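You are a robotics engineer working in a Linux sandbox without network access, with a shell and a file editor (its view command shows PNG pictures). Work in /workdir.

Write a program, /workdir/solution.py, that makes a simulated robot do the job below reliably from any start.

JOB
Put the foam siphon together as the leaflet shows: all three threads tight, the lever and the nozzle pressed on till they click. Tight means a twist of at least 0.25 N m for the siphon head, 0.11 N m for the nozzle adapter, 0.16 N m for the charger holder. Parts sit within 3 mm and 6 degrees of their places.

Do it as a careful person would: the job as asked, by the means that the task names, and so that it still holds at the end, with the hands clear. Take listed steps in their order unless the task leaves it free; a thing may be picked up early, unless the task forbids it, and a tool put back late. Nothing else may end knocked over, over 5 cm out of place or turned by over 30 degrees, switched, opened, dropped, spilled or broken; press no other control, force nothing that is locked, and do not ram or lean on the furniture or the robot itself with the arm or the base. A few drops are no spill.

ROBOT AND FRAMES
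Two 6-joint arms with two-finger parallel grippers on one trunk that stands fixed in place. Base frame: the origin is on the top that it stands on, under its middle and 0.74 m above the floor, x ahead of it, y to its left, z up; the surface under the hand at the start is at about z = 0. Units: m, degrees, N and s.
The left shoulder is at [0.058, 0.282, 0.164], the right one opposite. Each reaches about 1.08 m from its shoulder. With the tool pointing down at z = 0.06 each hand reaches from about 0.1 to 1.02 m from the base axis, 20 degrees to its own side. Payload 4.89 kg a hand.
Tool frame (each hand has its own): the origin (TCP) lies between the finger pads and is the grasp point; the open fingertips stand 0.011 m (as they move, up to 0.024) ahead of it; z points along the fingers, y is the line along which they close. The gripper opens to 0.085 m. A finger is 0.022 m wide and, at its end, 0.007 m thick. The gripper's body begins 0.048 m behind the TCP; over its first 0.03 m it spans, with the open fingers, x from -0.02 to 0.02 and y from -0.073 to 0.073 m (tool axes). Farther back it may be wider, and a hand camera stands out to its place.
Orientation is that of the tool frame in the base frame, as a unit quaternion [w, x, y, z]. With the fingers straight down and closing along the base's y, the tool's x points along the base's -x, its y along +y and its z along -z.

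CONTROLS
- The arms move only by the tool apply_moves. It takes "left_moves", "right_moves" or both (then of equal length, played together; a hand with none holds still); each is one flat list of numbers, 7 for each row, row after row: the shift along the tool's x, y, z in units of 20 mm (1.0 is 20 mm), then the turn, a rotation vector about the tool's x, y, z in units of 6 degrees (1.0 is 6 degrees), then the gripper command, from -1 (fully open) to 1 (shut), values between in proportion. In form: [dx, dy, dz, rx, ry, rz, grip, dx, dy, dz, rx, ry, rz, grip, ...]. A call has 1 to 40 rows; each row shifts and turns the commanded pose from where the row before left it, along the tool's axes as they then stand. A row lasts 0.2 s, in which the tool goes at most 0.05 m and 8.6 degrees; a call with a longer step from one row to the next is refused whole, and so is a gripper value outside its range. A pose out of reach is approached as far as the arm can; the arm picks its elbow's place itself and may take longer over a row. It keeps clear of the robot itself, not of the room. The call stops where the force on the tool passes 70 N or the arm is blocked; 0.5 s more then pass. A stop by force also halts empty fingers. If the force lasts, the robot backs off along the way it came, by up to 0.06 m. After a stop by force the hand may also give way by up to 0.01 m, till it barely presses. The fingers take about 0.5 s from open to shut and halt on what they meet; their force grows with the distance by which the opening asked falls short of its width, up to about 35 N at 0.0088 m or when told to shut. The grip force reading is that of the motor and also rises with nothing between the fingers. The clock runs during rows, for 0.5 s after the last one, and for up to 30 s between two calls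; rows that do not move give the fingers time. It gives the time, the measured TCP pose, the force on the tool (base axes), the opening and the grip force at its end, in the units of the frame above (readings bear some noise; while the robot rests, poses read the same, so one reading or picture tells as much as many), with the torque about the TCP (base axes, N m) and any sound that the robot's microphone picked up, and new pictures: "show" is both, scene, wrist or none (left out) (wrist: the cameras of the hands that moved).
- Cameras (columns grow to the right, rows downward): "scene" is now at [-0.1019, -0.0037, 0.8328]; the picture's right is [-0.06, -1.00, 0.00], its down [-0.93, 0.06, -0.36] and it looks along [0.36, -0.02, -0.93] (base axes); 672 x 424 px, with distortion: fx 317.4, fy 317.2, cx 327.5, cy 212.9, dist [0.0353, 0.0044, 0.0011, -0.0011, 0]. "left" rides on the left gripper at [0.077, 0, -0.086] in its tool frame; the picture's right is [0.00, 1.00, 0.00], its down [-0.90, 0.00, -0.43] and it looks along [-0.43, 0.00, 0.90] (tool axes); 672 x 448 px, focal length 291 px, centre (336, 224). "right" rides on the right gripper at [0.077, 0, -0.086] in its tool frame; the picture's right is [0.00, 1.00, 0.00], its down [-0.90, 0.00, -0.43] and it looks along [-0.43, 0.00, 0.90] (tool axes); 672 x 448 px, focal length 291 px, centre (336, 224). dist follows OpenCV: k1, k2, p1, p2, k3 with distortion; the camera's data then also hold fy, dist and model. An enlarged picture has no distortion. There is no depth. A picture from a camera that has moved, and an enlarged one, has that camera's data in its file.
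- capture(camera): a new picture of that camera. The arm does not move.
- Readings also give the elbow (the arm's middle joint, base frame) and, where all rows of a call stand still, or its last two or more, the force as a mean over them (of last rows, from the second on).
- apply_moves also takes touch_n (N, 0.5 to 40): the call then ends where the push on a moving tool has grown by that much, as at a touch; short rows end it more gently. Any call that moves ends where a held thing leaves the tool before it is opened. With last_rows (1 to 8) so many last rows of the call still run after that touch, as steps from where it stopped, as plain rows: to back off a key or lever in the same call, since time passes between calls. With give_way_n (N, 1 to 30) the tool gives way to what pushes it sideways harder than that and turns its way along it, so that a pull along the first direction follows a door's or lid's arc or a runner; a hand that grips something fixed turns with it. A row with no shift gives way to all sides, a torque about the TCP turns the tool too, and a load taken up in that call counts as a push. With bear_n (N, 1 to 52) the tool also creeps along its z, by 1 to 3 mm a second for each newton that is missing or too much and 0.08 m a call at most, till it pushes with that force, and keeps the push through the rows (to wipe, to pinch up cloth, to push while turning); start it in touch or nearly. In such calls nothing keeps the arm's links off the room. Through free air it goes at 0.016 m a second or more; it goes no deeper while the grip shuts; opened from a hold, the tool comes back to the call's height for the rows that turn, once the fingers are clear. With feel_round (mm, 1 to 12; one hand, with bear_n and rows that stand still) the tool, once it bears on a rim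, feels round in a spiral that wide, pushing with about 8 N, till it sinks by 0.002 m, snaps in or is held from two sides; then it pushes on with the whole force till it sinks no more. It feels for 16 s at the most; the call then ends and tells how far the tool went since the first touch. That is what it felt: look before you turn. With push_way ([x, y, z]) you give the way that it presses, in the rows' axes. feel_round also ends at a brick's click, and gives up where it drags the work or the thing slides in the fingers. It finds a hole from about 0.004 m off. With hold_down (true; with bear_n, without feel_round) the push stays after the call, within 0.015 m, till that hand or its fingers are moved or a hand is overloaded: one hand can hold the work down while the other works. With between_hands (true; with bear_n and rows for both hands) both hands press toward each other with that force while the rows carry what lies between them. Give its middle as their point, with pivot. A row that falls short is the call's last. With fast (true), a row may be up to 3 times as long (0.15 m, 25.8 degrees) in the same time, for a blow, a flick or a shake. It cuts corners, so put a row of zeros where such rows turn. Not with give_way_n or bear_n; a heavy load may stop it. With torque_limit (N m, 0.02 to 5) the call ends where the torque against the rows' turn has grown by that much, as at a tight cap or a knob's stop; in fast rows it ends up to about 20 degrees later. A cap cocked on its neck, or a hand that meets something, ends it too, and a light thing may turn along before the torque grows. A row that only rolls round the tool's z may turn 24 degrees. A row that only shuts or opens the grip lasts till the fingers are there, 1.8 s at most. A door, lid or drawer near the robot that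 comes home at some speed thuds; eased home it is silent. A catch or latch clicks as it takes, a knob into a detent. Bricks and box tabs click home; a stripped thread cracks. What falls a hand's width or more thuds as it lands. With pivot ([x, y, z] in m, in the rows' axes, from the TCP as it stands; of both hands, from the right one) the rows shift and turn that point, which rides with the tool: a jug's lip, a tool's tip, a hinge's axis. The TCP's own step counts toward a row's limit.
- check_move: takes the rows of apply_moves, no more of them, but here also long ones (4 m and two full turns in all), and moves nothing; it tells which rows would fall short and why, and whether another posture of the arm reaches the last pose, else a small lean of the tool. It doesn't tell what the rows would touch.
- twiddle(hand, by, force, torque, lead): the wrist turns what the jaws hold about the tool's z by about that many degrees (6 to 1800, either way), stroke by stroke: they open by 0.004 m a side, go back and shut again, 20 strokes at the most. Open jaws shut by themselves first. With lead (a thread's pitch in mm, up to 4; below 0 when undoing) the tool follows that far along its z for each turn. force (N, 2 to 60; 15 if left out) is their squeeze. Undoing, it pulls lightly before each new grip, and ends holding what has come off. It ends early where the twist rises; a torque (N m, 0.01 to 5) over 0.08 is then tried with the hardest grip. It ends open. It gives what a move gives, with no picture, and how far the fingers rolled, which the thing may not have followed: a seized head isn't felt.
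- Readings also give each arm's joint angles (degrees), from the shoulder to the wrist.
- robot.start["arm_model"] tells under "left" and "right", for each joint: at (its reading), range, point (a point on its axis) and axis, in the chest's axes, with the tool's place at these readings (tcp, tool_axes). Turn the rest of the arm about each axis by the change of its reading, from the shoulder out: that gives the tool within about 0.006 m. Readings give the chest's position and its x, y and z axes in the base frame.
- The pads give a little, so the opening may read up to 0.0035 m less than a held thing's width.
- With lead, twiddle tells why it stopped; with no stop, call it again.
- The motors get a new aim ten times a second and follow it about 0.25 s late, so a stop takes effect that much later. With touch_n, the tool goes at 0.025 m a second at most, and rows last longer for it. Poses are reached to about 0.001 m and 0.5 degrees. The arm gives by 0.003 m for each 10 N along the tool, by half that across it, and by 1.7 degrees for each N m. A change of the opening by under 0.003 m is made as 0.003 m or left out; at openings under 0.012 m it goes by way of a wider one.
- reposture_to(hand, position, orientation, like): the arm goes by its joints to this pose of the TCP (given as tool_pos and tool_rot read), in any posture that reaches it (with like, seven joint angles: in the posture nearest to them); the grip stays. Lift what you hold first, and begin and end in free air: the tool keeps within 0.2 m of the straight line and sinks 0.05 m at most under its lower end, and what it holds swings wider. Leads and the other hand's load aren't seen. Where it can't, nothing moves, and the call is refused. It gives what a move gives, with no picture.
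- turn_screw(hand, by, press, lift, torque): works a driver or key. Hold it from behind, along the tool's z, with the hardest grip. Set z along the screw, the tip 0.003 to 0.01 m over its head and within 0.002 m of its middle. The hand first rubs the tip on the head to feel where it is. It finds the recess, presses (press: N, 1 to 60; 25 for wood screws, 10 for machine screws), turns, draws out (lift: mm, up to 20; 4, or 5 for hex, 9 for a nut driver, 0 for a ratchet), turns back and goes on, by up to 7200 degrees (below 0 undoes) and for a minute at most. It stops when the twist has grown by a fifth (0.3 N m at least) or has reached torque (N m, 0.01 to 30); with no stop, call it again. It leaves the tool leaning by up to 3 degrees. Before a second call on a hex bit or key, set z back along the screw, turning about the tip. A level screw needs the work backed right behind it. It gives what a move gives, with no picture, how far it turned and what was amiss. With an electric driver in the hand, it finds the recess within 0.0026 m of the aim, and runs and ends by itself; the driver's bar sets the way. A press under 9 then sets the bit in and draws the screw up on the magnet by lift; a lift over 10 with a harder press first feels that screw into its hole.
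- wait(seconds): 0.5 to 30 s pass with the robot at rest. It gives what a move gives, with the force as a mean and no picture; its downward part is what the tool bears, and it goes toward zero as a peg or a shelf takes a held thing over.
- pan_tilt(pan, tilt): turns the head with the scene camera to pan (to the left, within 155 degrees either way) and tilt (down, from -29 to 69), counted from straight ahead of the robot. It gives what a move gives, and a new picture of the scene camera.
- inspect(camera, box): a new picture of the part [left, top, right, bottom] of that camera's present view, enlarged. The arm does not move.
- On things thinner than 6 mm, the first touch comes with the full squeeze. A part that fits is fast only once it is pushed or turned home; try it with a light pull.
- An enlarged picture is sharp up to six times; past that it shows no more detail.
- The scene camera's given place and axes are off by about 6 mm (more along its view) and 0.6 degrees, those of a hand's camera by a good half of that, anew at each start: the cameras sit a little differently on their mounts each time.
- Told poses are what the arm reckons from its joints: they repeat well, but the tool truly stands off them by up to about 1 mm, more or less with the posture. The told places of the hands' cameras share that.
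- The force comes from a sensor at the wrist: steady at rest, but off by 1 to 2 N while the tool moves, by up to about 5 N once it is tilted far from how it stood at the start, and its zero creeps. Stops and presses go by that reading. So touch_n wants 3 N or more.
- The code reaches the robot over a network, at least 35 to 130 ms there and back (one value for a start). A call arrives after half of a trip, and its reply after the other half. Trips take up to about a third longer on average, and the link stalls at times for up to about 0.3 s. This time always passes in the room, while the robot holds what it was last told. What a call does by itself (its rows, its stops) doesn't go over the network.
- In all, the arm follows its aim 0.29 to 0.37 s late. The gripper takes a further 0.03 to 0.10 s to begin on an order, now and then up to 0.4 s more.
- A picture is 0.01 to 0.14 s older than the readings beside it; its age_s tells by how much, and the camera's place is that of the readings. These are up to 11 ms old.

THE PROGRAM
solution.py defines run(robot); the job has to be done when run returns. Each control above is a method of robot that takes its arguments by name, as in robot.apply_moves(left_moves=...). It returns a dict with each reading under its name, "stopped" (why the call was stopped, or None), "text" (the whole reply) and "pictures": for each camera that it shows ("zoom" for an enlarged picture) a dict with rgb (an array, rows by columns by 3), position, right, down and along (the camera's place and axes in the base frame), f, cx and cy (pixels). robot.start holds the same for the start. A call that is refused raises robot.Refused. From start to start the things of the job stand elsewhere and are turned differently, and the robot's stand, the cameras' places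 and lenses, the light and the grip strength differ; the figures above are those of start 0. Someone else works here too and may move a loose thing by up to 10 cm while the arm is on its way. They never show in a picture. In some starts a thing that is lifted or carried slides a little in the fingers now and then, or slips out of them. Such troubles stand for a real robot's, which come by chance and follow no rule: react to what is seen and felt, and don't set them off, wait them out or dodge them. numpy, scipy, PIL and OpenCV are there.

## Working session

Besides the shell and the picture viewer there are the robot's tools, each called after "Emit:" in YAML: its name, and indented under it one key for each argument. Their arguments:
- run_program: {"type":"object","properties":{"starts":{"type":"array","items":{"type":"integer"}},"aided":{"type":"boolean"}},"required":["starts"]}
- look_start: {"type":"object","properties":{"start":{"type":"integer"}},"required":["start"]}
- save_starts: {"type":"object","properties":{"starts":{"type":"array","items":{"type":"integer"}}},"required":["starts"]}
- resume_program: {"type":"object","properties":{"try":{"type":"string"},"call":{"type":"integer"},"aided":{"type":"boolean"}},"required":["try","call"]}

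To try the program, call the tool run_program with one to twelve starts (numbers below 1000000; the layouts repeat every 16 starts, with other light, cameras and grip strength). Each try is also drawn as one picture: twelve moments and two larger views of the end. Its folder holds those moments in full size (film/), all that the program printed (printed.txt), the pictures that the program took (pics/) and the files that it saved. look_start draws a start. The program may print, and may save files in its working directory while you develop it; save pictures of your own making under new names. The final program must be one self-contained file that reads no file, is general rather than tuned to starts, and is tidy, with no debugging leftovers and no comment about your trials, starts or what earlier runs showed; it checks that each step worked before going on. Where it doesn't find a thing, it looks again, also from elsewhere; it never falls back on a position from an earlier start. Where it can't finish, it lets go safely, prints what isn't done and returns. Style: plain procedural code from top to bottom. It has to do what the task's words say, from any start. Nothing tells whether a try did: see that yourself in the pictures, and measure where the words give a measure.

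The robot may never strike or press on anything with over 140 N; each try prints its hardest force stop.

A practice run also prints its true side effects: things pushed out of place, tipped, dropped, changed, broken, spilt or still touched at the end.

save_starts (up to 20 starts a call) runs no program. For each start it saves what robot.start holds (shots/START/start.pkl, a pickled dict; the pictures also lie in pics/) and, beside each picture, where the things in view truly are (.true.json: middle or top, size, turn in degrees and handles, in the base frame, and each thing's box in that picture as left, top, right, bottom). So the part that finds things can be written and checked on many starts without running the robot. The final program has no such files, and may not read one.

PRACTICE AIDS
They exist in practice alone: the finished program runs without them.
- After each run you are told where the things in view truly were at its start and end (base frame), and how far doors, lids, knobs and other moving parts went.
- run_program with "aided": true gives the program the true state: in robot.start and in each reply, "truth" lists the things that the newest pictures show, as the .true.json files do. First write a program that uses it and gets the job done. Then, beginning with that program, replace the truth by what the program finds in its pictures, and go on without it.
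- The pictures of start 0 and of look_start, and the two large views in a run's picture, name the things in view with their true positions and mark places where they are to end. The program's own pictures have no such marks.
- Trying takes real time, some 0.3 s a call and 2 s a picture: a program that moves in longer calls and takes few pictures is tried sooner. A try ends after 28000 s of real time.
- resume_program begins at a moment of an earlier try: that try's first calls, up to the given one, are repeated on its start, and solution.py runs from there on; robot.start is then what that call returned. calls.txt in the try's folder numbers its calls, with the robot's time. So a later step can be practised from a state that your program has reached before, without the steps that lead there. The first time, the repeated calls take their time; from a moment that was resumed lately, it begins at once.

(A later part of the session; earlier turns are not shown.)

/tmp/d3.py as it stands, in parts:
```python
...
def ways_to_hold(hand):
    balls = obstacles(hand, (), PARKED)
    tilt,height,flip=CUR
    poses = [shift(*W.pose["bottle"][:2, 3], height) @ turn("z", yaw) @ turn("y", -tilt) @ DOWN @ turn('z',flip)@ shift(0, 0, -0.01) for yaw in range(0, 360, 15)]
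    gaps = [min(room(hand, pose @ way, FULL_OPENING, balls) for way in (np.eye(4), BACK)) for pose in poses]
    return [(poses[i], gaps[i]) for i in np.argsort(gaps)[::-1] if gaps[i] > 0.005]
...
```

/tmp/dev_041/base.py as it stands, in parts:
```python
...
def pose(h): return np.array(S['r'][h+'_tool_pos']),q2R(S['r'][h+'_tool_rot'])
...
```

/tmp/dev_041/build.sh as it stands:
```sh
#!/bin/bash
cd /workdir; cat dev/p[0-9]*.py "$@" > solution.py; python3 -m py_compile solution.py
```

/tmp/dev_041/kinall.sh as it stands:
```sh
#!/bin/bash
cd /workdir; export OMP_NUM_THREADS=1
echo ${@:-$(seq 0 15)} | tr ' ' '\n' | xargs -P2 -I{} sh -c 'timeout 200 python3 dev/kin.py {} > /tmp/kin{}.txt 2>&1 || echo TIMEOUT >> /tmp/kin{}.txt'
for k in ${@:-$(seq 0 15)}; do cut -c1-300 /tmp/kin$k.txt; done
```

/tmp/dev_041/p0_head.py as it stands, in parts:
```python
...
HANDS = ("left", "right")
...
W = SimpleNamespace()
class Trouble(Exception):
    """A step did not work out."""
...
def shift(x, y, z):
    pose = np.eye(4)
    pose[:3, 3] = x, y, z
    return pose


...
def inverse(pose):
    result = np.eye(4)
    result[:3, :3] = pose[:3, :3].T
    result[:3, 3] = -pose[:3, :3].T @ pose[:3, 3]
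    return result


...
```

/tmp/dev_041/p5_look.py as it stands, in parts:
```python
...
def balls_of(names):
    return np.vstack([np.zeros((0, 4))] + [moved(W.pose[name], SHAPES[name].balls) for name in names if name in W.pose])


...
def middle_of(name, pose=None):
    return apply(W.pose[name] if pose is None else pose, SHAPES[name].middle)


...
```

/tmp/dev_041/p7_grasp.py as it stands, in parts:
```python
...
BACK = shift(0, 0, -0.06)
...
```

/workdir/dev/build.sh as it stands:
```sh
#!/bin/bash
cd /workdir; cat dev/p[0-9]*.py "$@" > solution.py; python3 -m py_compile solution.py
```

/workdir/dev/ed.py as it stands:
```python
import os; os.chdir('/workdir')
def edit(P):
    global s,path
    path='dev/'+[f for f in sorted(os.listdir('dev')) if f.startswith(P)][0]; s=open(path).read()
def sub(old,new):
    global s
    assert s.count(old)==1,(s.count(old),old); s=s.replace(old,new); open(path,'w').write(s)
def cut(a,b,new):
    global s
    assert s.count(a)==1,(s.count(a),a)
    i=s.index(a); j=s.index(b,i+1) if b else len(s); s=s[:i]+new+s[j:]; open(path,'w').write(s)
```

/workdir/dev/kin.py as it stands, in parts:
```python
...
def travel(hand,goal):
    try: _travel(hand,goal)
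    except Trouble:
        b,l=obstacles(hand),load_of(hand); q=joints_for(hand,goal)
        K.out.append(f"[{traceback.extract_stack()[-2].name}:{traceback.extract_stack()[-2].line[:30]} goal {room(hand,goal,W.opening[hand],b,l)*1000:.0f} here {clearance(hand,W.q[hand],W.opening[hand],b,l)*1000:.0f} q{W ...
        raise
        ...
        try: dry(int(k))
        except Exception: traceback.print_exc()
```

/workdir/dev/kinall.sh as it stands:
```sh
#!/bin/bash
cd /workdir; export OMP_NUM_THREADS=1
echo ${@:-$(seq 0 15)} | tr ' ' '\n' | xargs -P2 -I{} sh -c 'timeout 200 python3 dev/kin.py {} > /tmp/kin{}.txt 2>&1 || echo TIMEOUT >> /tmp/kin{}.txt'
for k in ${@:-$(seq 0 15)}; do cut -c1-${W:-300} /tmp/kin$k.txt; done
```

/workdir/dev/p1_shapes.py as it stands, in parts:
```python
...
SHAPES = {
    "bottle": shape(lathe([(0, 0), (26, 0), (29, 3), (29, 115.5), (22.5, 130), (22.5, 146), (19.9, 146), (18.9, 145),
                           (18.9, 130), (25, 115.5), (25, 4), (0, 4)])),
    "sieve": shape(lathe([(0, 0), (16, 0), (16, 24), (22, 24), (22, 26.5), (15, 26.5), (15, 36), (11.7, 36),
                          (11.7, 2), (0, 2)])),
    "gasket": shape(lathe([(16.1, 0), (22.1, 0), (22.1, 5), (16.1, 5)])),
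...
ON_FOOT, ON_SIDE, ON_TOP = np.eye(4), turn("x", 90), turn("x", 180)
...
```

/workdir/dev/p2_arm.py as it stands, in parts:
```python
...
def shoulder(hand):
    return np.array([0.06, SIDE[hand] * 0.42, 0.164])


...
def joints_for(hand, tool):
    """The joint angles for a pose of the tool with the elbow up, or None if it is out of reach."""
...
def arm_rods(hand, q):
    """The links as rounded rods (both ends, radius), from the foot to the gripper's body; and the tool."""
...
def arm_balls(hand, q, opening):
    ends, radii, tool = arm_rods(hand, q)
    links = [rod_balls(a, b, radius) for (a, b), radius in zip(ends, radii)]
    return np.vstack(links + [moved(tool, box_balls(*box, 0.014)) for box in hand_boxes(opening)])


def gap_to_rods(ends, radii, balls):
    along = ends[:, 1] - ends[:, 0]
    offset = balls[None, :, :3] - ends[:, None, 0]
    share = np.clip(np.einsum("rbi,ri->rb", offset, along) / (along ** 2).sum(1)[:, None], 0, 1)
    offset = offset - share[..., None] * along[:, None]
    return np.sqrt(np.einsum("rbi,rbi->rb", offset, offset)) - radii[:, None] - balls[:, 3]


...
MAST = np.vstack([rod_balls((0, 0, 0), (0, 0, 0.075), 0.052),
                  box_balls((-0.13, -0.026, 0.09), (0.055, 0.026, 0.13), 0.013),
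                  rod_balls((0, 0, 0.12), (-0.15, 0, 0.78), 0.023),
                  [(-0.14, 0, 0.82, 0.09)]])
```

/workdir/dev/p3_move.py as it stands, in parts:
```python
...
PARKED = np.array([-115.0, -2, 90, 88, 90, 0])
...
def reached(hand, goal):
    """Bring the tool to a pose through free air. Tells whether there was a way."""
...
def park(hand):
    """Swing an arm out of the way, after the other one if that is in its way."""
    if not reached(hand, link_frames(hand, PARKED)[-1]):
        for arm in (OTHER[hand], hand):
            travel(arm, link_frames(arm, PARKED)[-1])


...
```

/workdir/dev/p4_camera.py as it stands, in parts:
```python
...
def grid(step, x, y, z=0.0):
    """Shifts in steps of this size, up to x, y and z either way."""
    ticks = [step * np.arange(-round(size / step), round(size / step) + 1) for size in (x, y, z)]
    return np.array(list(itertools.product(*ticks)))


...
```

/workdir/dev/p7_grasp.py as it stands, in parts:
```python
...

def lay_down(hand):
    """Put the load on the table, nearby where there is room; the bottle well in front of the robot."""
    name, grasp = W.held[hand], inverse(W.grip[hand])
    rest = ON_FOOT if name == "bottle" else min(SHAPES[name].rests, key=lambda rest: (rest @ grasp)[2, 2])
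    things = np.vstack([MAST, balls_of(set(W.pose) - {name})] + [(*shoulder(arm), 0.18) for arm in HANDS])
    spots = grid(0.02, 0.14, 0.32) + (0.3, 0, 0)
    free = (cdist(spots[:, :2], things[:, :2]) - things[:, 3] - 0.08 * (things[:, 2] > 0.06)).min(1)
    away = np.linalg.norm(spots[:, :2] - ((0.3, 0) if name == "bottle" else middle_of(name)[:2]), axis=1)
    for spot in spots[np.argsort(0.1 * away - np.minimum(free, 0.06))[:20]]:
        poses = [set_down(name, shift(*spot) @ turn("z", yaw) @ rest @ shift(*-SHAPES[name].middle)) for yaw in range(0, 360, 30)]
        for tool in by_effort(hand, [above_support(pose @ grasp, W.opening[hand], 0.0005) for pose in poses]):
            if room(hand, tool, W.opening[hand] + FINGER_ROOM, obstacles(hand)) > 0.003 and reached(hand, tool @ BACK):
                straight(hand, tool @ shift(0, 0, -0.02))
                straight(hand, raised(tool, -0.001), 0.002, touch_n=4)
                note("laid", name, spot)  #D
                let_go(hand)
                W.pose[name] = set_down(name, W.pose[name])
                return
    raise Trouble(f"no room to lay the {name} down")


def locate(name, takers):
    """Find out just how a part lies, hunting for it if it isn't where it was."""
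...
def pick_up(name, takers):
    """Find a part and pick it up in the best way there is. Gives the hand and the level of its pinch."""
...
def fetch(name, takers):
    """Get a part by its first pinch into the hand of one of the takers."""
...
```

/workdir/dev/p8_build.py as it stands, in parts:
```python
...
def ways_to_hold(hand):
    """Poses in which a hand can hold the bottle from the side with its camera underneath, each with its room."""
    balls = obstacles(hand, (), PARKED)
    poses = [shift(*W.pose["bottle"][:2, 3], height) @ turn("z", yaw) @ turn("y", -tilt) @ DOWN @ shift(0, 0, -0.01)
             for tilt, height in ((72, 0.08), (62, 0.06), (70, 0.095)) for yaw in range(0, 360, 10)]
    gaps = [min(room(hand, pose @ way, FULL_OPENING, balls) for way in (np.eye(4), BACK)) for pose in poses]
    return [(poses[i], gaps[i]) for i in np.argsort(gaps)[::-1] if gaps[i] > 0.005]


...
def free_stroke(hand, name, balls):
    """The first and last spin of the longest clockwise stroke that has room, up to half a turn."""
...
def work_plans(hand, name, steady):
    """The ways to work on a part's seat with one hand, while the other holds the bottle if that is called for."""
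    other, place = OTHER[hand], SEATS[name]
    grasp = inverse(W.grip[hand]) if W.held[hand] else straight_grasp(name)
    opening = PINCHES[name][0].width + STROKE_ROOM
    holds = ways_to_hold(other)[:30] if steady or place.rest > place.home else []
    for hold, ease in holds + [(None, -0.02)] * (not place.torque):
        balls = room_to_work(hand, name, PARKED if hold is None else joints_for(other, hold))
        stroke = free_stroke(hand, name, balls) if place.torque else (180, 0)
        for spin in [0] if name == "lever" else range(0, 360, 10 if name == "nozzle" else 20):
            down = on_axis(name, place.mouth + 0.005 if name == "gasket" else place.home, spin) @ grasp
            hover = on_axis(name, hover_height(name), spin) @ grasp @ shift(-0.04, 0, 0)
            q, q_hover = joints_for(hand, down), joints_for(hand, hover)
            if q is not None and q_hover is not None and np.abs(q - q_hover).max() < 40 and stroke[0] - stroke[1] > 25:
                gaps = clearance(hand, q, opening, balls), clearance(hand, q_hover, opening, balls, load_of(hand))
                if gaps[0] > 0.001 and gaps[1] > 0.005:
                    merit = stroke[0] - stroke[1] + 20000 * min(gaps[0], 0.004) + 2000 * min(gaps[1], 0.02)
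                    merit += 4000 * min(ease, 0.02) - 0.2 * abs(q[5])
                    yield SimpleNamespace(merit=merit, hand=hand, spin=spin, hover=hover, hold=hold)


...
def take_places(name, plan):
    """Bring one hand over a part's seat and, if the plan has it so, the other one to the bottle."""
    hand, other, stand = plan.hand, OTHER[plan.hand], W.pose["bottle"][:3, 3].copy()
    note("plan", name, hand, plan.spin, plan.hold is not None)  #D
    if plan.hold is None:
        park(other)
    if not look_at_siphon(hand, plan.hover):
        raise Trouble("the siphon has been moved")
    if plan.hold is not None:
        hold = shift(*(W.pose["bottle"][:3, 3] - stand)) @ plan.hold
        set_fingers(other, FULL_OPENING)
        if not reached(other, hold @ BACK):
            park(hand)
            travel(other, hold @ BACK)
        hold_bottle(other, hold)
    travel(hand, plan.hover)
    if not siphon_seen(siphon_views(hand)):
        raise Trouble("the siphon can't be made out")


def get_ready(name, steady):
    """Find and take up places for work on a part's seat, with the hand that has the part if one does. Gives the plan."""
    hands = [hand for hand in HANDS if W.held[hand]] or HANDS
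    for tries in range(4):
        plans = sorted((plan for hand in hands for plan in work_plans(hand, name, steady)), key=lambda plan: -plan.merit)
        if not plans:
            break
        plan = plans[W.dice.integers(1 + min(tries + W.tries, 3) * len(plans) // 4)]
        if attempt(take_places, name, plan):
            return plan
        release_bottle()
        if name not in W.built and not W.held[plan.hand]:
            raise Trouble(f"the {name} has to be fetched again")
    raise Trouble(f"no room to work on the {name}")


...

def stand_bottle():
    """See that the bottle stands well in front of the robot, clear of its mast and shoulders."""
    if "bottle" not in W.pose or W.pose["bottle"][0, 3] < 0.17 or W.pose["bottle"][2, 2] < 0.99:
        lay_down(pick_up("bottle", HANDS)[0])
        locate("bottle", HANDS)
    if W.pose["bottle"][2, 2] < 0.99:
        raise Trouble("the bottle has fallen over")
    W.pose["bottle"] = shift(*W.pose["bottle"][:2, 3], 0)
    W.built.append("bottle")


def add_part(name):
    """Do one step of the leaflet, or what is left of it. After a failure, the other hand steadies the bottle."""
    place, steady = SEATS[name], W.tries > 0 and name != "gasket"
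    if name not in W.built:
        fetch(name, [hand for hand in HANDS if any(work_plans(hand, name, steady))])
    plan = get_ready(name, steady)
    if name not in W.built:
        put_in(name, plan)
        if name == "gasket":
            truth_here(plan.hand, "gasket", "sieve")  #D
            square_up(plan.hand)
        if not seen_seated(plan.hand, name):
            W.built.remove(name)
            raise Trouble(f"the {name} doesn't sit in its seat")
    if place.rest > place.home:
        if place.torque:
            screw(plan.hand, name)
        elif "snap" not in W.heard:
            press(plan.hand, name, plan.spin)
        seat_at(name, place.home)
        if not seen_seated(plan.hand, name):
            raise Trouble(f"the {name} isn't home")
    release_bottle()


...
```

```bash
cd /workdir; export OMP_NUM_THREADS=1; python3 - <<'EOF'
exec(open('dev/ed.py').read())
edit('p7')
cut('def lay_down(','        poses = [set_down','''def free_spots(name, near, enough=0.06):
    """Spots on the table for a part, the best first: with enough room round them, more beside tall things, and near a point."""
    things = np.vstack([MAST, balls_of(set(W.pose) - {name})] + [(*shoulder(arm), 0.18) for arm in HANDS])
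    spots = grid(0.02, 0.14, 0.32) + (0.3, 0, 0)
    free = (cdist(spots[:, :2], things[:, :2]) - things[:, 3] - 0.08 * (things[:, 2] > 0.07)).min(1)
    return spots[np.argsort(0.1 * np.linalg.norm(spots[:, :2] - near[:2], axis=1) - np.minimum(free, enough))[:20]]


def lay_down(hand, spots=None):
    """Put the load on the table, at the first of these spots that the hand can get to."""
    name, grasp = W.held[hand], inverse(W.grip[hand])
    rest = ON_FOOT if name == "bottle" else min(SHAPES[name].rests, key=lambda rest: (rest @ grasp)[2, 2])
    for spot in free_spots(name, middle_of(name)) if spots is None else spots:
''')
edit('p8')
sub('((72, 0.08), (62, 0.06), (70, 0.095)) for yaw in range(0, 360, 10)]','((72, 0.08), (70, 0.095), (62, 0.06), (58, 0.085)) for yaw in range(0, 360, 12)]')
sub('ways_to_hold(other)[:30]','ways_to_hold(other)')
sub('''        stroke = free_stroke(hand, name, balls) if place.torque else (180, 0)
        for spin in [0]''','''        stroke = np.subtract(*free_stroke(hand, name, balls)) if place.torque else 180
        other_arm = arm_balls(other, PARKED if hold is None else joints_for(other, hold), 0.058)
        for spin in [] if stroke < 25 else [0]''')
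sub(''' < 40 and stroke[0] - stroke[1] > 25:''',''' < 40:''')
sub('''                    merit = stroke[0] - stroke[1] + 20000 * min(gaps[0], 0.004) + 2000 * min(gaps[1], 0.02)
                    merit += 4000 * min(ease, 0.02) - 0.2 * abs(q[5])
''','''                    apart = gap_to_rods(*arm_rods(hand, q_hover)[:2], other_arm)[:8].min()
                    merit = 0.6 * stroke + 20000 * min(gaps[0], 0.004) + 2000 * min(gaps[1], 0.02)
                    merit += 4000 * min(ease, 0.02) + 1500 * min(apart, 0.12) - 0.2 * abs(q[5])
''')
sub('''        if not reached(other, hold @ BACK):
            park(hand)
            travel(other, hold @ BACK)
''','''        travel(other, hold @ BACK)
''')
sub('''    for tries in range(4):
        plans =''','''    for tries in range(6):
        plans =''')
cut('def stand_bottle(','def add_part','''def hands_for_head(spot):
    """How many of the hands could screw the head onto a bottle at this spot."""
    stand, W.pose["bottle"] = W.pose["bottle"], shift(*spot[:2], 0)
    count = sum(any(work_plans(hand, "head", True)) for hand in HANDS)
    W.pose["bottle"] = stand
    return count


def stand_bottle():
    """See that the bottle stands in front of the robot, where both arms have room to work on it."""
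    if "bottle" not in W.pose or W.tries:
        locate("bottle", HANDS)
    place = middle_of("bottle")
    if place[0] < 0.17 or W.pose["bottle"][2, 2] < 0.99 or not hands_for_head(place):
        spots = sorted(free_spots("bottle", (0.3, 0), 0.045)[:12], key=hands_for_head, reverse=True)
        lay_down(pick_up("bottle", HANDS)[0], spots)
        locate("bottle", HANDS)
    if W.pose["bottle"][2, 2] < 0.99:
        raise Trouble("the bottle has fallen over")
    W.pose["bottle"] = shift(*W.pose["bottle"][:2, 3], 0)
    W.built.append("bottle")


''')
sub('''        fetch(name, [hand for hand in HANDS if any(work_plans(hand, name, steady))])
''','''        fetch(name, [hand for hand in HANDS if any(work_plans(hand, name, steady))] or HANDS)
''')
EOF
time W=700 dev/kinall.sh
```

```text
Traceback (most recent call last):
  File "/workdir/dev/kin.py", line 82, in <module>
    try: dry(int(k))
         ~~~^^^^^^^^
  File "/workdir/dev/kin.py", line 73, in dry
    if attempt(stand_bottle) if name=='bottle' else attempt(add_part,name): break
       ~~~~~~~^^^^^^^^^^^^^^
  File "/workdir/dev/kin.py", line 54, in attempt
    try: step(*a)
         ~~~~^^^^
  File "dev/p8_build.py", line 376, in stand_bottle
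    if place[0] < 0.17 or W.pose["bottle"][2, 2] < 0.99 or not hands_for_head(place):
                                                               ~~~~~~~~~~~~~~^^^^^^^
  File "dev/p8_build.py", line 366, in hands_for_head
    count = sum(any(work_plans(hand, "head", True)) for hand in HANDS)
  File "dev/p8_build.py", line 366, in <genexpr>
    count = sum(any(work_plans(hand, "head", True)) for hand in HANDS)
                ~~~^^^^^^^^^^^^^^^^^^^^^^^^^^^^^^^^
  File "dev/p8_build.py", line 139, in work_plans
    hover = on_axis(name, hover_height(name), spin) @ grasp @ shift(-0.04, 0, 0)
                          ~~~~~~~~~~~~^^^^^^
  File "dev/p8_build.py", line 123, in hover_height
    over = balls_of(W.built)[:, 2].max() + 0.03 - on_axis(name, 0)[2, 3]
           ~~~~~~~~~~~~~~~~~~~~~~~~~~~^^
ValueError: zero-size array to reduction operation maximum which has no identity
layout 0 [0.2948 0.043 ]
Traceback (most recent call last):
  File "/workdir/dev/kin.py", line 82, in <module>
    try: dry(int(k))
         ~~~^^^^^^^^
  File "/workdir/dev/kin.py", line 73, in dry
    if attempt(stand_bottle) if name=='bottle' else attempt(add_part,name): break
       ~~~~~~~^^^^^^^^^^^^^^
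  File "/workdir/dev/kin.py", line 54, in attempt
    try: step(*a)
         ~~~~^^^^
  File "dev/p8_build.py", line 376, in stand_bottle
    if place[0] < 0.17 or W.pose["bottle"][2, 2] < 0.99 or not hands_for_head(place):
                                                               ~~~~~~~~~~~~~~^^^^^^^
  File "dev/p8_build.py", line 366, in hands_for_head
    count = sum(any(work_plans(hand, "head", True)) for hand in HANDS)
  File "dev/p8_build.py", line 366, in <genexpr>
    count = sum(any(work_plans(hand, "head", True)) for hand in HANDS)
                ~~~^^^^^^^^^^^^^^^^^^^^^^^^^^^^^^^^
  File "dev/p8_build.py", line 139, in work_plans
    hover = on_axis(name, hover_height(name), spin) @ grasp @ shift(-0.04, 0, 0)
                          ~~~~~~~~~~~~^^^^^^
  File "dev/p8_build.py", line 123, in hover_height
    over = balls_of(W.built)[:, 2].max() + 0.03 - on_axis(name, 0)[2, 3]
           ~~~~~~~~~~~~~~~~~~~~~~~~~~~^^
ValueError: zero-size array to reduction operation maximum which has no identity
layout 1 [0.3243 0.1074]
Traceback (most recent call last):
  File "/workdir/dev/kin.py", line 82, in <module>
    try: dry(int(k))
         ~~~^^^^^^^^
  File "/workdir/dev/kin.py", line 73, in dry
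    if attempt(stand_bottle) if name=='bottle' else attempt(add_part,name): break
       ~~~~~~~^^^^^^^^^^^^^^
  File "/workdir/dev/kin.py", line 54, in attempt
    try: step(*a)
         ~~~~^^^^
  File "dev/p8_build.py", line 376, in stand_bottle
    if place[0] < 0.17 or W.pose["bottle"][2, 2] < 0.99 or not hands_for_head(place):
                                                               ~~~~~~~~~~~~~~^^^^^^^
  File "dev/p8_build.py", line 366, in hands_for_head
    count = sum(any(work_plans(hand, "head", True)) for hand in HANDS)
  File "dev/p8_build.py", line 366, in <genexpr>
    count = sum(any(work_plans(hand, "head", True)) for hand in HANDS)
                ~~~^^^^^^^^^^^^^^^^^^^^^^^^^^^^^^^^
  File "dev/p8_build.py", line 139, in work_plans
    hover = on_axis(name, hover_height(name), spin) @ grasp @ shift(-0.04, 0, 0)
                          ~~~~~~~~~~~~^^^^^^
  File "dev/p8_build.py", line 123, in hover_height
    over = balls_of(W.built)[:, 2].max() + 0.03 - on_axis(name, 0)[2, 3]
           ~~~~~~~~~~~~~~~~~~~~~~~~~~~^^
ValueError: zero-size array to reduction operation maximum which has no identity
layout 2 [0.3076 0.015 ]
Traceback (most recent call last):
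  File "/workdir/dev/kin.py", line 82, in <module>
    try: dry(int(k))
         ~~~^^^^^^^^
  File "/workdir/dev/kin.py", line 73, in dry
    if attempt(stand_bottle) if name=='bottle' else attempt(add_part,name): break
       ~~~~~~~^^^^^^^^^^^^^^
  File "/workdir/dev/kin.py", line 54, in attempt
    try: step(*a)
         ~~~~^^^^
  File "dev/p8_build.py", line 377, in stand_bottle
    spots = sorted(free_spots("bottle", (0.3, 0), 0.045)[:12], key=hands_for_head, reverse=True)
  File "dev/p8_build.py", line 366, in hands_for_head
    count = sum(any(work_plans(hand, "head", True)) for hand in HANDS)
  File "dev/p8_build.py", line 366, in <genexpr>
    count = sum(any(work_plans(hand, "head", True)) for hand in HANDS)
                ~~~^^^^^^^^^^^^^^^^^^^^^^^^^^^^^^^^
  File "dev/p8_build.py", line 139, in work_plans
    hover = on_axis(name, hover_height(name), spin) @ grasp @ shift(-0.04, 0, 0)
                          ~~~~~~~~~~~~^^^^^^
  File "dev/p8_build.py", line 123, in hover_height
    over = balls_of(W.built)[:, 2].max() + 0.03 - on_axis(name, 0)[2, 3]
           ~~~~~~~~~~~~~~~~~~~~~~~~~~~^^
ValueError: zero-size array to reduction operation maximum which has no identity
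layout 3 [0.1246 0.1003]
Traceback (most recent call last):
  File "/workdir/dev/kin.py", line 82, in <module>
    try: dry(int(k))
         ~~~^^^^^^^^
  File "/workdir/dev/kin.py", line 73, in dry
    if attempt(stand_bottle) if name=='bottle' else attempt(add_part,name): break
       ~~~~~~~^^^^^^^^^^^^^^
  File "/workdir/dev/kin.py", line 54, in attempt
    try: step(*a)
         ~~~~^^^^
  File "dev/p8_build.py", line 376, in stand_bottle
    if place[0] < 0.17 or W.pose["bottle"][2, 2] < 0.99 or not hands_for_head(place):
                                                               ~~~~~~~~~~~~~~^^^^^^^
  File "dev/p8_build.py", line 366, in hands_for_head
    count = sum(any(work_plans(hand, "head", True)) for hand in HANDS)
  File "dev/p8_build.py", line 366, in <genexpr>
    count = sum(any(work_plans(hand, "head", True)) for hand in HANDS)
                ~~~^^^^^^^^^^^^^^^^^^^^^^^^^^^^^^^^
  File "dev/p8_build.py", line 139, in work_plans
    hover = on_axis(name, hover_height(name), spin) @ grasp @ shift(-0.04, 0, 0)
                          ~~~~~~~~~~~~^^^^^^
  File "dev/p8_build.py", line 123, in hover_height
    over = balls_of(W.built)[:, 2].max() + 0.03 - on_axis(name, 0)[2, 3]
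           ~~~~~~~~~~~~~~~~~~~~~~~~~~~^^
ValueError: zero-size array to reduction operation maximum which has no identity
layout 4 [0.2978 0.0496]
Traceback (most recent call last):
  File "/workdir/dev/kin.py", line 82, in <module>
    try: dry(int(k))
         ~~~^^^^^^^^
  File "/workdir/dev/kin.py", line 73, in dry
    if attempt(stand_bottle) if name=='bottle' else attempt(add_part,name): break
       ~~~~~~~^^^^^^^^^^^^^^
  File "/workdir/dev/kin.py", line 54, in attempt
    try: step(*a)
         ~~~~^^^^
  File "dev/p8_build.py", line 376, in stand_bottle
    if place[0] < 0.17 or W.pose["bottle"][2, 2] < 0.99 or not hands_for_head(place):
                                                               ~~~~~~~~~~~~~~^^^^^^^
  File "dev/p8_build.py", line 366, in hands_for_head
    count = sum(any(work_plans(hand, "head", True)) for hand in HANDS)
  File "dev/p8_build.py", line 366, in <genexpr>
    count = sum(any(work_plans(hand, "head", True)) for hand in HANDS)
                ~~~^^^^^^^^^^^^^^^^^^^^^^^^^^^^^^^^
  File "dev/p8_build.py", line 139, in work_plans
    hover = on_axis(name, hover_height(name), spin) @ grasp @ shift(-0.04, 0, 0)
                          ~~~~~~~~~~~~^^^^^^
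  File "dev/p8_build.py", line 123, in hover_height
    over = balls_of(W.built)[:, 2].max() + 0.03 - on_axis(name, 0)[2, 3]
           ~~~~~~~~~~~~~~~~~~~~~~~~~~~^^
ValueError: zero-size array to reduction operation maximum which has no identity
layout 5 [ 0.3838 -0.0796]
Traceback (most recent call last):
  File "/workdir/dev/kin.py", line 82, in <module>
    try: dry(int(k))
         ~~~^^^^^^^^
  File "/workdir/dev/kin.py", line 73, in dry
    if attempt(stand_bottle) if name=='bottle' else attempt(add_part,name): break
       ~~~~~~~^^^^^^^^^^^^^^
  File "/workdir/dev/kin.py", line 54, in attempt
    try: step(*a)
         ~~~~^^^^
  File "dev/p8_build.py", line 376, in stand_bottle
    if place[0] < 0.17 or W.pose["bottle"][2, 2] < 0.99 or not hands_for_head(place):
                                                               ~~~~~~~~~~~~~~^^^^^^^
  File "dev/p8_build.py", line 366, in hands_for_head
    count = sum(any(work_plans(hand, "head", True)) for hand in HANDS)
  File "dev/p8_build.py", line 366, in <genexpr>
    count = sum(any(work_plans(hand, "head", True)) for hand in HANDS)
                ~~~^^^^^^^^^^^^^^^^^^^^^^^^^^^^^^^^
  File "dev/p8_build.py", line 139, in work_plans
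    hover = on_axis(name, hover_height(name), spin) @ grasp @ shift(-0.04, 0, 0)
                          ~~~~~~~~~~~~^^^^^^
  File "dev/p8_build.py", line 123, in hover_height
    over = balls_of(W.built)[:, 2].max() + 0.03 - on_axis(name, 0)[2, 3]
           ~~~~~~~~~~~~~~~~~~~~~~~~~~~^^
ValueError: zero-size array to reduction operation maximum which has no identity
layout 6 [0.2236 0.0365]
Traceback (most recent call last):
  File "/workdir/dev/kin.py", line 82, in <module>
    try: dry(int(k))
         ~~~^^^^^^^^
  File "/workdir/dev/kin.py", line 73, in dry
    if attempt(stand_bottle) if name=='bottle' else attempt(add_part,name): break
       ~~~~~~~^^^^^^^^^^^^^^
  File "/workdir/dev/kin.py", line 54, in attempt
    try: step(*a)
         ~~~~^^^^
  File "dev/p8_build.py", line 376, in stand_bottle
    if place[0] < 0.17 or W.pose["bottle"][2, 2] < 0.99 or not hands_for_head(place):
                                                               ~~~~~~~~~~~~~~^^^^^^^
  File "dev/p8_build.py", line 366, in hands_for_head
    count = sum(any(work_plans(hand, "head", True)) for hand in HANDS)
  File "dev/p8_build.py", line 366, in <genexpr>
    count = sum(any(work_plans(hand, "head", True)) for hand in HANDS)
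                ~~~^^^^^^^^^^^^^^^^^^^^^^^^^^^^^^^^
  File "dev/p8_build.py", line 139, in work_plans
    hover = on_axis(name, hover_height(name), spin) @ grasp @ shift(-0.04, 0, 0)
                          ~~~~~~~~~~~~^^^^^^
  File "dev/p8_build.py", line 123, in hover_height
    over = balls_of(W.built)[:, 2].max() + 0.03 - on_axis(name, 0)[2, 3]
           ~~~~~~~~~~~~~~~~~~~~~~~~~~~^^
ValueError: zero-size array to reduction operation maximum which has no identity
layout 7 [0.2717 0.0553]
Traceback (most recent call last):
  File "/workdir/dev/kin.py", line 82, in <module>
    try: dry(int(k))
         ~~~^^^^^^^^
  File "/workdir/dev/kin.py", line 73, in dry
    if attempt(stand_bottle) if name=='bottle' else attempt(add_part,name): break
       ~~~~~~~^^^^^^^^^^^^^^
  File "/workdir/dev/kin.py", line 54, in attempt
    try: step(*a)
         ~~~~^^^^
  File "dev/p8_build.py", line 376, in stand_bottle
    if place[0] < 0.17 or W.pose["bottle"][2, 2] < 0.99 or not hands_for_head(place):
                                                               ~~~~~~~~~~~~~~^^^^^^^
  File "dev/p8_build.py", line 366, in hands_for_head
    count = sum(any(work_plans(hand, "head", True)) for hand in HANDS)
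  File "dev/p8_build.py", line 366, in <genexpr>
    count = sum(any(work_plans(hand, "head", True)) for hand in HANDS)
                ~~~^^^^^^^^^^^^^^^^^^^^^^^^^^^^^^^^
  File "dev/p8_build.py", line 139, in work_plans
    hover = on_axis(name, hover_height(name), spin) @ grasp @ shift(-0.04, 0, 0)
                          ~~~~~~~~~~~~^^^^^^
  File "dev/p8_build.py", line 123, in hover_height
    over = balls_of(W.built)[:, 2].max() + 0.03 - on_axis(name, 0)[2, 3]
           ~~~~~~~~~~~~~~~~~~~~~~~~~~~^^
ValueError: zero-size array to reduction operation maximum which has no identity
layout 8 [ 0.3066 -0.0488]
Traceback (most recent call last):
  File "/workdir/dev/kin.py", line 82, in <module>
    try: dry(int(k))
         ~~~^^^^^^^^
  File "/workdir/dev/kin.py", line 73, in dry
    if attempt(stand_bottle) if name=='bottle' else attempt(add_part,name): break
       ~~~~~~~^^^^^^^^^^^^^^
  File "/workdir/dev/kin.py", line 54, in attempt
    try: step(*a)
         ~~~~^^^^
  File "dev/p8_build.py", line 377, in stand_bottle
    spots = sorted(free_spots("bottle", (0.3, 0), 0.045)[:12], key=hands_for_head, reverse=True)
  File "dev/p8_build.py", line 366, in hands_for_head
    count = sum(any(work_plans(hand, "head", True)) for hand in HANDS)
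  File "dev/p8_build.py", line 366, in <genexpr>
    count = sum(any(work_plans(hand, "head", True)) for hand in HANDS)
                ~~~^^^^^^^^^^^^^^^^^^^^^^^^^^^^^^^^
  File "dev/p8_build.py", line 139, in work_plans
    hover = on_axis(name, hover_height(name), spin) @ grasp @ shift(-0.04, 0, 0)
                          ~~~~~~~~~~~~^^^^^^
  File "dev/p8_build.py", line 123, in hover_height
    over = balls_of(W.built)[:, 2].max() + 0.03 - on_axis(name, 0)[2, 3]
           ~~~~~~~~~~~~~~~~~~~~~~~~~~~^^
ValueError: zero-size array to reduction operation maximum which has no identity
layout 9 [0.1317 0.098 ]
Traceback (most recent call last):
  File "/workdir/dev/kin.py", line 82, in <module>
    try: dry(int(k))
         ~~~^^^^^^^^
  File "/workdir/dev/kin.py", line 73, in dry
    if attempt(stand_bottle) if name=='bottle' else attempt(add_part,name): break
       ~~~~~~~^^^^^^^^^^^^^^
  File "/workdir/dev/kin.py", line 54, in attempt
    try: step(*a)
         ~~~~^^^^
  File "dev/p8_build.py", line 377, in stand_bottle
    spots = sorted(free_spots("bottle", (0.3, 0), 0.045)[:12], key=hands_for_head, reverse=True)
  File "dev/p8_build.py", line 366, in hands_for_head
    count = sum(any(work_plans(hand, "head", True)) for hand in HANDS)
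  File "dev/p8_build.py", line 366, in <genexpr>
    count = sum(any(work_plans(hand, "head", True)) for hand in HANDS)
                ~~~^^^^^^^^^^^^^^^^^^^^^^^^^^^^^^^^
  File "dev/p8_build.py", line 139, in work_plans
    hover = on_axis(name, hover_height(name), spin) @ grasp @ shift(-0.04, 0, 0)
                          ~~~~~~~~~~~~^^^^^^
  File "dev/p8_build.py", line 123, in hover_height
    over = balls_of(W.built)[:, 2].max() + 0.03 - on_axis(name, 0)[2, 3]
           ~~~~~~~~~~~~~~~~~~~~~~~~~~~^^
ValueError: zero-size array to reduction operation maximum which has no identity
layout 10 [0.0256 0.1708]
Traceback (most recent call last):
  File "/workdir/dev/kin.py", line 82, in <module>
    try: dry(int(k))
         ~~~^^^^^^^^
  File "/workdir/dev/kin.py", line 73, in dry
    if attempt(stand_bottle) if name=='bottle' else attempt(add_part,name): break
       ~~~~~~~^^^^^^^^^^^^^^
  File "/workdir/dev/kin.py", line 54, in attempt
    try: step(*a)
         ~~~~^^^^
  File "dev/p8_build.py", line 377, in stand_bottle
    spots = sorted(free_spots("bottle", (0.3, 0), 0.045)[:12], key=hands_for_head, reverse=True)
  File "dev/p8_build.py", line 366, in hands_for_head
    count = sum(any(work_plans(hand, "head", True)) for hand in HANDS)
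  File "dev/p8_build.py", line 366, in <genexpr>
    count = sum(any(work_plans(hand, "head", True)) for hand in HANDS)
                ~~~^^^^^^^^^^^^^^^^^^^^^^^^^^^^^^^^
  File "dev/p8_build.py", line 139, in work_plans
    hover = on_axis(name, hover_height(name), spin) @ grasp @ shift(-0.04, 0, 0)
                          ~~~~~~~~~~~~^^^^^^
  File "dev/p8_build.py", line 123, in hover_height
    over = balls_of(W.built)[:, 2].max() + 0.03 - on_axis(name, 0)[2, 3]
           ~~~~~~~~~~~~~~~~~~~~~~~~~~~^^
ValueError: zero-size array to reduction operation maximum which has no identity
layout 11 [ 0.1381 -0.1412]
Traceback (most recent call last):
  File "/workdir/dev/kin.py", line 82, in <module>
    try: dry(int(k))
         ~~~^^^^^^^^
  File "/workdir/dev/kin.py", line 73, in dry
    if attempt(stand_bottle) if name=='bottle' else attempt(add_part,name): break
       ~~~~~~~^^^^^^^^^^^^^^
  File "/workdir/dev/kin.py", line 54, in attempt
    try: step(*a)
         ~~~~^^^^
  File "dev/p8_build.py", line 377, in stand_bottle
    spots = sorted(free_spots("bottle", (0.3, 0), 0.045)[:12], key=hands_for_head, reverse=True)
  File "dev/p8_build.py", line 366, in hands_for_head
    count = sum(any(work_plans(hand, "head", True)) for hand in HANDS)
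  File "dev/p8_build.py", line 366, in <genexpr>
    count = sum(any(work_plans(hand, "head", True)) for hand in HANDS)
                ~~~^^^^^^^^^^^^^^^^^^^^^^^^^^^^^^^^
  File "dev/p8_build.py", line 139, in work_plans
    hover = on_axis(name, hover_height(name), spin) @ grasp @ shift(-0.04, 0, 0)
                          ~~~~~~~~~~~~^^^^^^
  File "dev/p8_build.py", line 123, in hover_height
    over = balls_of(W.built)[:, 2].max() + 0.03 - on_axis(name, 0)[2, 3]
           ~~~~~~~~~~~~~~~~~~~~~~~~~~~^^
ValueError: zero-size array to reduction operation maximum which has no identity
layout 12 [0.0593 0.1247]
Traceback (most recent call last):
  File "/workdir/dev/kin.py", line 82, in <module>
    try: dry(int(k))
         ~~~^^^^^^^^
  File "/workdir/dev/kin.py", line 73, in dry
    if attempt(stand_bottle) if name=='bottle' else attempt(add_part,name): break
       ~~~~~~~^^^^^^^^^^^^^^
  File "/workdir/dev/kin.py", line 54, in attempt
    try: step(*a)
         ~~~~^^^^
  File "dev/p8_build.py", line 377, in stand_bottle
    spots = sorted(free_spots("bottle", (0.3, 0), 0.045)[:12], key=hands_for_head, reverse=True)
  File "dev/p8_build.py", line 366, in hands_for_head
    count = sum(any(work_plans(hand, "head", True)) for hand in HANDS)
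  File "dev/p8_build.py", line 366, in <genexpr>
    count = sum(any(work_plans(hand, "head", True)) for hand in HANDS)
                ~~~^^^^^^^^^^^^^^^^^^^^^^^^^^^^^^^^
  File "dev/p8_build.py", line 139, in work_plans
    hover = on_axis(name, hover_height(name), spin) @ grasp @ shift(-0.04, 0, 0)
                          ~~~~~~~~~~~~^^^^^^
  File "dev/p8_build.py", line 123, in hover_height
    over = balls_of(W.built)[:, 2].max() + 0.03 - on_axis(name, 0)[2, 3]
           ~~~~~~~~~~~~~~~~~~~~~~~~~~~^^
ValueError: zero-size array to reduction operation maximum which has no identity
layout 13 [0.1153 0.0833]
Traceback (most recent call last):
  File "/workdir/dev/kin.py", line 82, in <module>
    try: dry(int(k))
         ~~~^^^^^^^^
  File "/workdir/dev/kin.py", line 73, in dry
    if attempt(stand_bottle) if name=='bottle' else attempt(add_part,name): break
       ~~~~~~~^^^^^^^^^^^^^^
  File "/workdir/dev/kin.py", line 54, in attempt
    try: step(*a)
         ~~~~^^^^
  File "dev/p8_build.py", line 376, in stand_bottle
    if place[0] < 0.17 or W.pose["bottle"][2, 2] < 0.99 or not hands_for_head(place):
                                                               ~~~~~~~~~~~~~~^^^^^^^
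  File "dev/p8_build.py", line 366, in hands_for_head
    count = sum(any(work_plans(hand, "head", True)) for hand in HANDS)
  File "dev/p8_build.py", line 366, in <genexpr>
    count = sum(any(work_plans(hand, "head", True)) for hand in HANDS)
                ~~~^^^^^^^^^^^^^^^^^^^^^^^^^^^^^^^^
  File "dev/p8_build.py", line 139, in work_plans
    hover = on_axis(name, hover_height(name), spin) @ grasp @ shift(-0.04, 0, 0)
                          ~~~~~~~~~~~~^^^^^^
  File "dev/p8_build.py", line 123, in hover_height
    over = balls_of(W.built)[:, 2].max() + 0.03 - on_axis(name, 0)[2, 3]
           ~~~~~~~~~~~~~~~~~~~~~~~~~~~^^
ValueError: zero-size array to reduction operation maximum which has no identity
layout 14 [0.3908 0.0449]
Traceback (most recent call last):
  File "/workdir/dev/kin.py", line 82, in <module>
    try: dry(int(k))
         ~~~^^^^^^^^
  File "/workdir/dev/kin.py", line 73, in dry
    if attempt(stand_bottle) if name=='bottle' else attempt(add_part,name): break
       ~~~~~~~^^^^^^^^^^^^^^
  File "/workdir/dev/kin.py", line 54, in attempt
    try: step(*a)
         ~~~~^^^^
  File "dev/p8_build.py", line 376, in stand_bottle
    if place[0] < 0.17 or W.pose["bottle"][2, 2] < 0.99 or not hands_for_head(place):
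                                                               ~~~~~~~~~~~~~~^^^^^^^
  File "dev/p8_build.py", line 366, in hands_for_head
    count = sum(any(work_plans(hand, "head", True)) for hand in HANDS)
  File "dev/p8_build.py", line 366, in <genexpr>
    count = sum(any(work_plans(hand, "head", True)) for hand in HANDS)
                ~~~^^^^^^^^^^^^^^^^^^^^^^^^^^^^^^^^
  File "dev/p8_build.py", line 139, in work_plans
    hover = on_axis(name, hover_height(name), spin) @ grasp @ shift(-0.04, 0, 0)
                          ~~~~~~~~~~~~^^^^^^
  File "dev/p8_build.py", line 123, in hover_height
    over = balls_of(W.built)[:, 2].max() + 0.03 - on_axis(name, 0)[2, 3]
           ~~~~~~~~~~~~~~~~~~~~~~~~~~~^^
ValueError: zero-size array to reduction operation maximum which has no identity
layout 15 [0.3918 0.0745]
real	0m5.767s
user	0m10.434s
sys	0m0.685s
```

```bash
cd /workdir; export OMP_NUM_THREADS=1
sed -i 's/over = balls_of(W.built)\[:, 2\]/over = balls_of(["bottle", *W.built])[:, 2]/' dev/p8_build.py
sed -i 's/except Exception: traceback.print_exc()/except Exception as e: print("EXC",repr(e)[:100],traceback.extract_tb(e.__traceback__)[-2:])/' dev/kin.py
sed -i 's/^for k in \(.*\); do cut\(.*\); done$/for k in \1; do cut\2; done | head -60/; s/timeout 200/timeout 300/' dev/kinall.sh
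time W=600 dev/kinall.sh
```

```text
layout 0 [0.2948 0.043 ]
  nozzle 7s sim118: way right -1 15 42; laid nozzle [ 0.18 -0.1   0.  ]; way right 1 0 16; plan left 30 True
layout 1 [0.3243 0.1074]
  adapter 7s sim154: way right -1 33 21; laid adapter [0.18 0.04 0.  ]; way right 0 0 21; plan right 180 True
layout 2 [0.3076 0.015 ]
  adapter 6s sim193: way right -1 31 36; laid adapter [ 0.38 -0.22  0.  ]; way left 1 0 21; plan right 40 True
layout 3 [0.1246 0.1003]
  bottle 14s sim44: way right -1 0 45; laid bottle [0.3  0.14 0.  ]
  nozzle 6s sim143: way right -1 19 42; laid nozzle [ 0.32 -0.2   0.  ]; way left 1 0 16; plan right 90 True
layout 4 [0.2978 0.0496]
layout 5 [ 0.3838 -0.0796]
layout 6 [0.2236 0.0365]
layout 7 [0.2717 0.0553]
  nozzle 8s sim118: way right -1 4 16; laid nozzle [ 0.34 -0.1   0.  ]; way right 1 0 16; plan left 290 True
layout 8 [ 0.3066 -0.0488]
  adapter 8s sim184: way right -1 15 36; laid adapter [0.18 0.1  0.  ]; way right 1 0 21; plan left 0 True
  nozzle 8s sim137: way right -1 13 42; laid nozzle [ 0.38 -0.24  0.  ]; way right 1 0 16; plan left 190 True
layout 9 [0.1317 0.098 ]
  bottle 14s sim47: way right -1 0 45; laid bottle [ 0.24 -0.04  0.  ]
layout 10 [0.0256 0.1708]
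  bottle 22s sim44: way left -1 0 45; laid bottle [0.32 0.1  0.  ]
  lever 4s sim132: way right -1 46 16; laid lever [ 0.36 -0.18  0.  ]; way left 1 0 4; plan right 0 True
layout 11 [ 0.1381 -0.1412]
  bottle 16s sim44: way left -1 0 45; laid bottle [0.3 0.  0. ]
  adapter 8s sim205: way right -1 14 21; laid adapter [ 0.4  -0.26  0.  ]; way left 1 0 21; plan right 200 True
  lever 3s sim129: way left -1 10 4; laid lever [ 0.4  -0.26  0.  ]; way left 1 0 4; plan right 0 True
layout 12 [0.0593 0.1247]
  bottle 23s sim42: way left -1 0 45; laid bottle [0.34 0.1  0.  ]
  lever 3s sim138: way left -1 23 4; laid lever [0.42 0.32 0.  ]; way left 1 0 4; plan right 0 True
layout 13 [0.1153 0.0833]
  bottle 17s sim45: way right -1 0 45; laid bottle [0.38 0.1  0.  ]
  adapter 7s sim189: way right 1 19 21; !!no way to hand the adapter over; laid adapter [0.22 0.16 0.  ]; way right 1 0 21; plan left 160 True
layout 14 [0.3908 0.0449]
layout 15 [0.3918 0.0745]
  lever 6s sim123: way right -1 0 16; laid lever [0.22 0.04 0.  ]; way right 1 0 4; plan left 0 True
  nozzle 6s sim123: way right -1 2 42; laid nozzle [ 0.38 -0.26  0.  ]; way right 1 0 16; plan left 30 True
real	5m28.968s
user	10m40.737s
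sys	0m4.762s
```

```bash
cd /workdir; dev/build.sh dev/dbg.py
```

```text
(no output)
```

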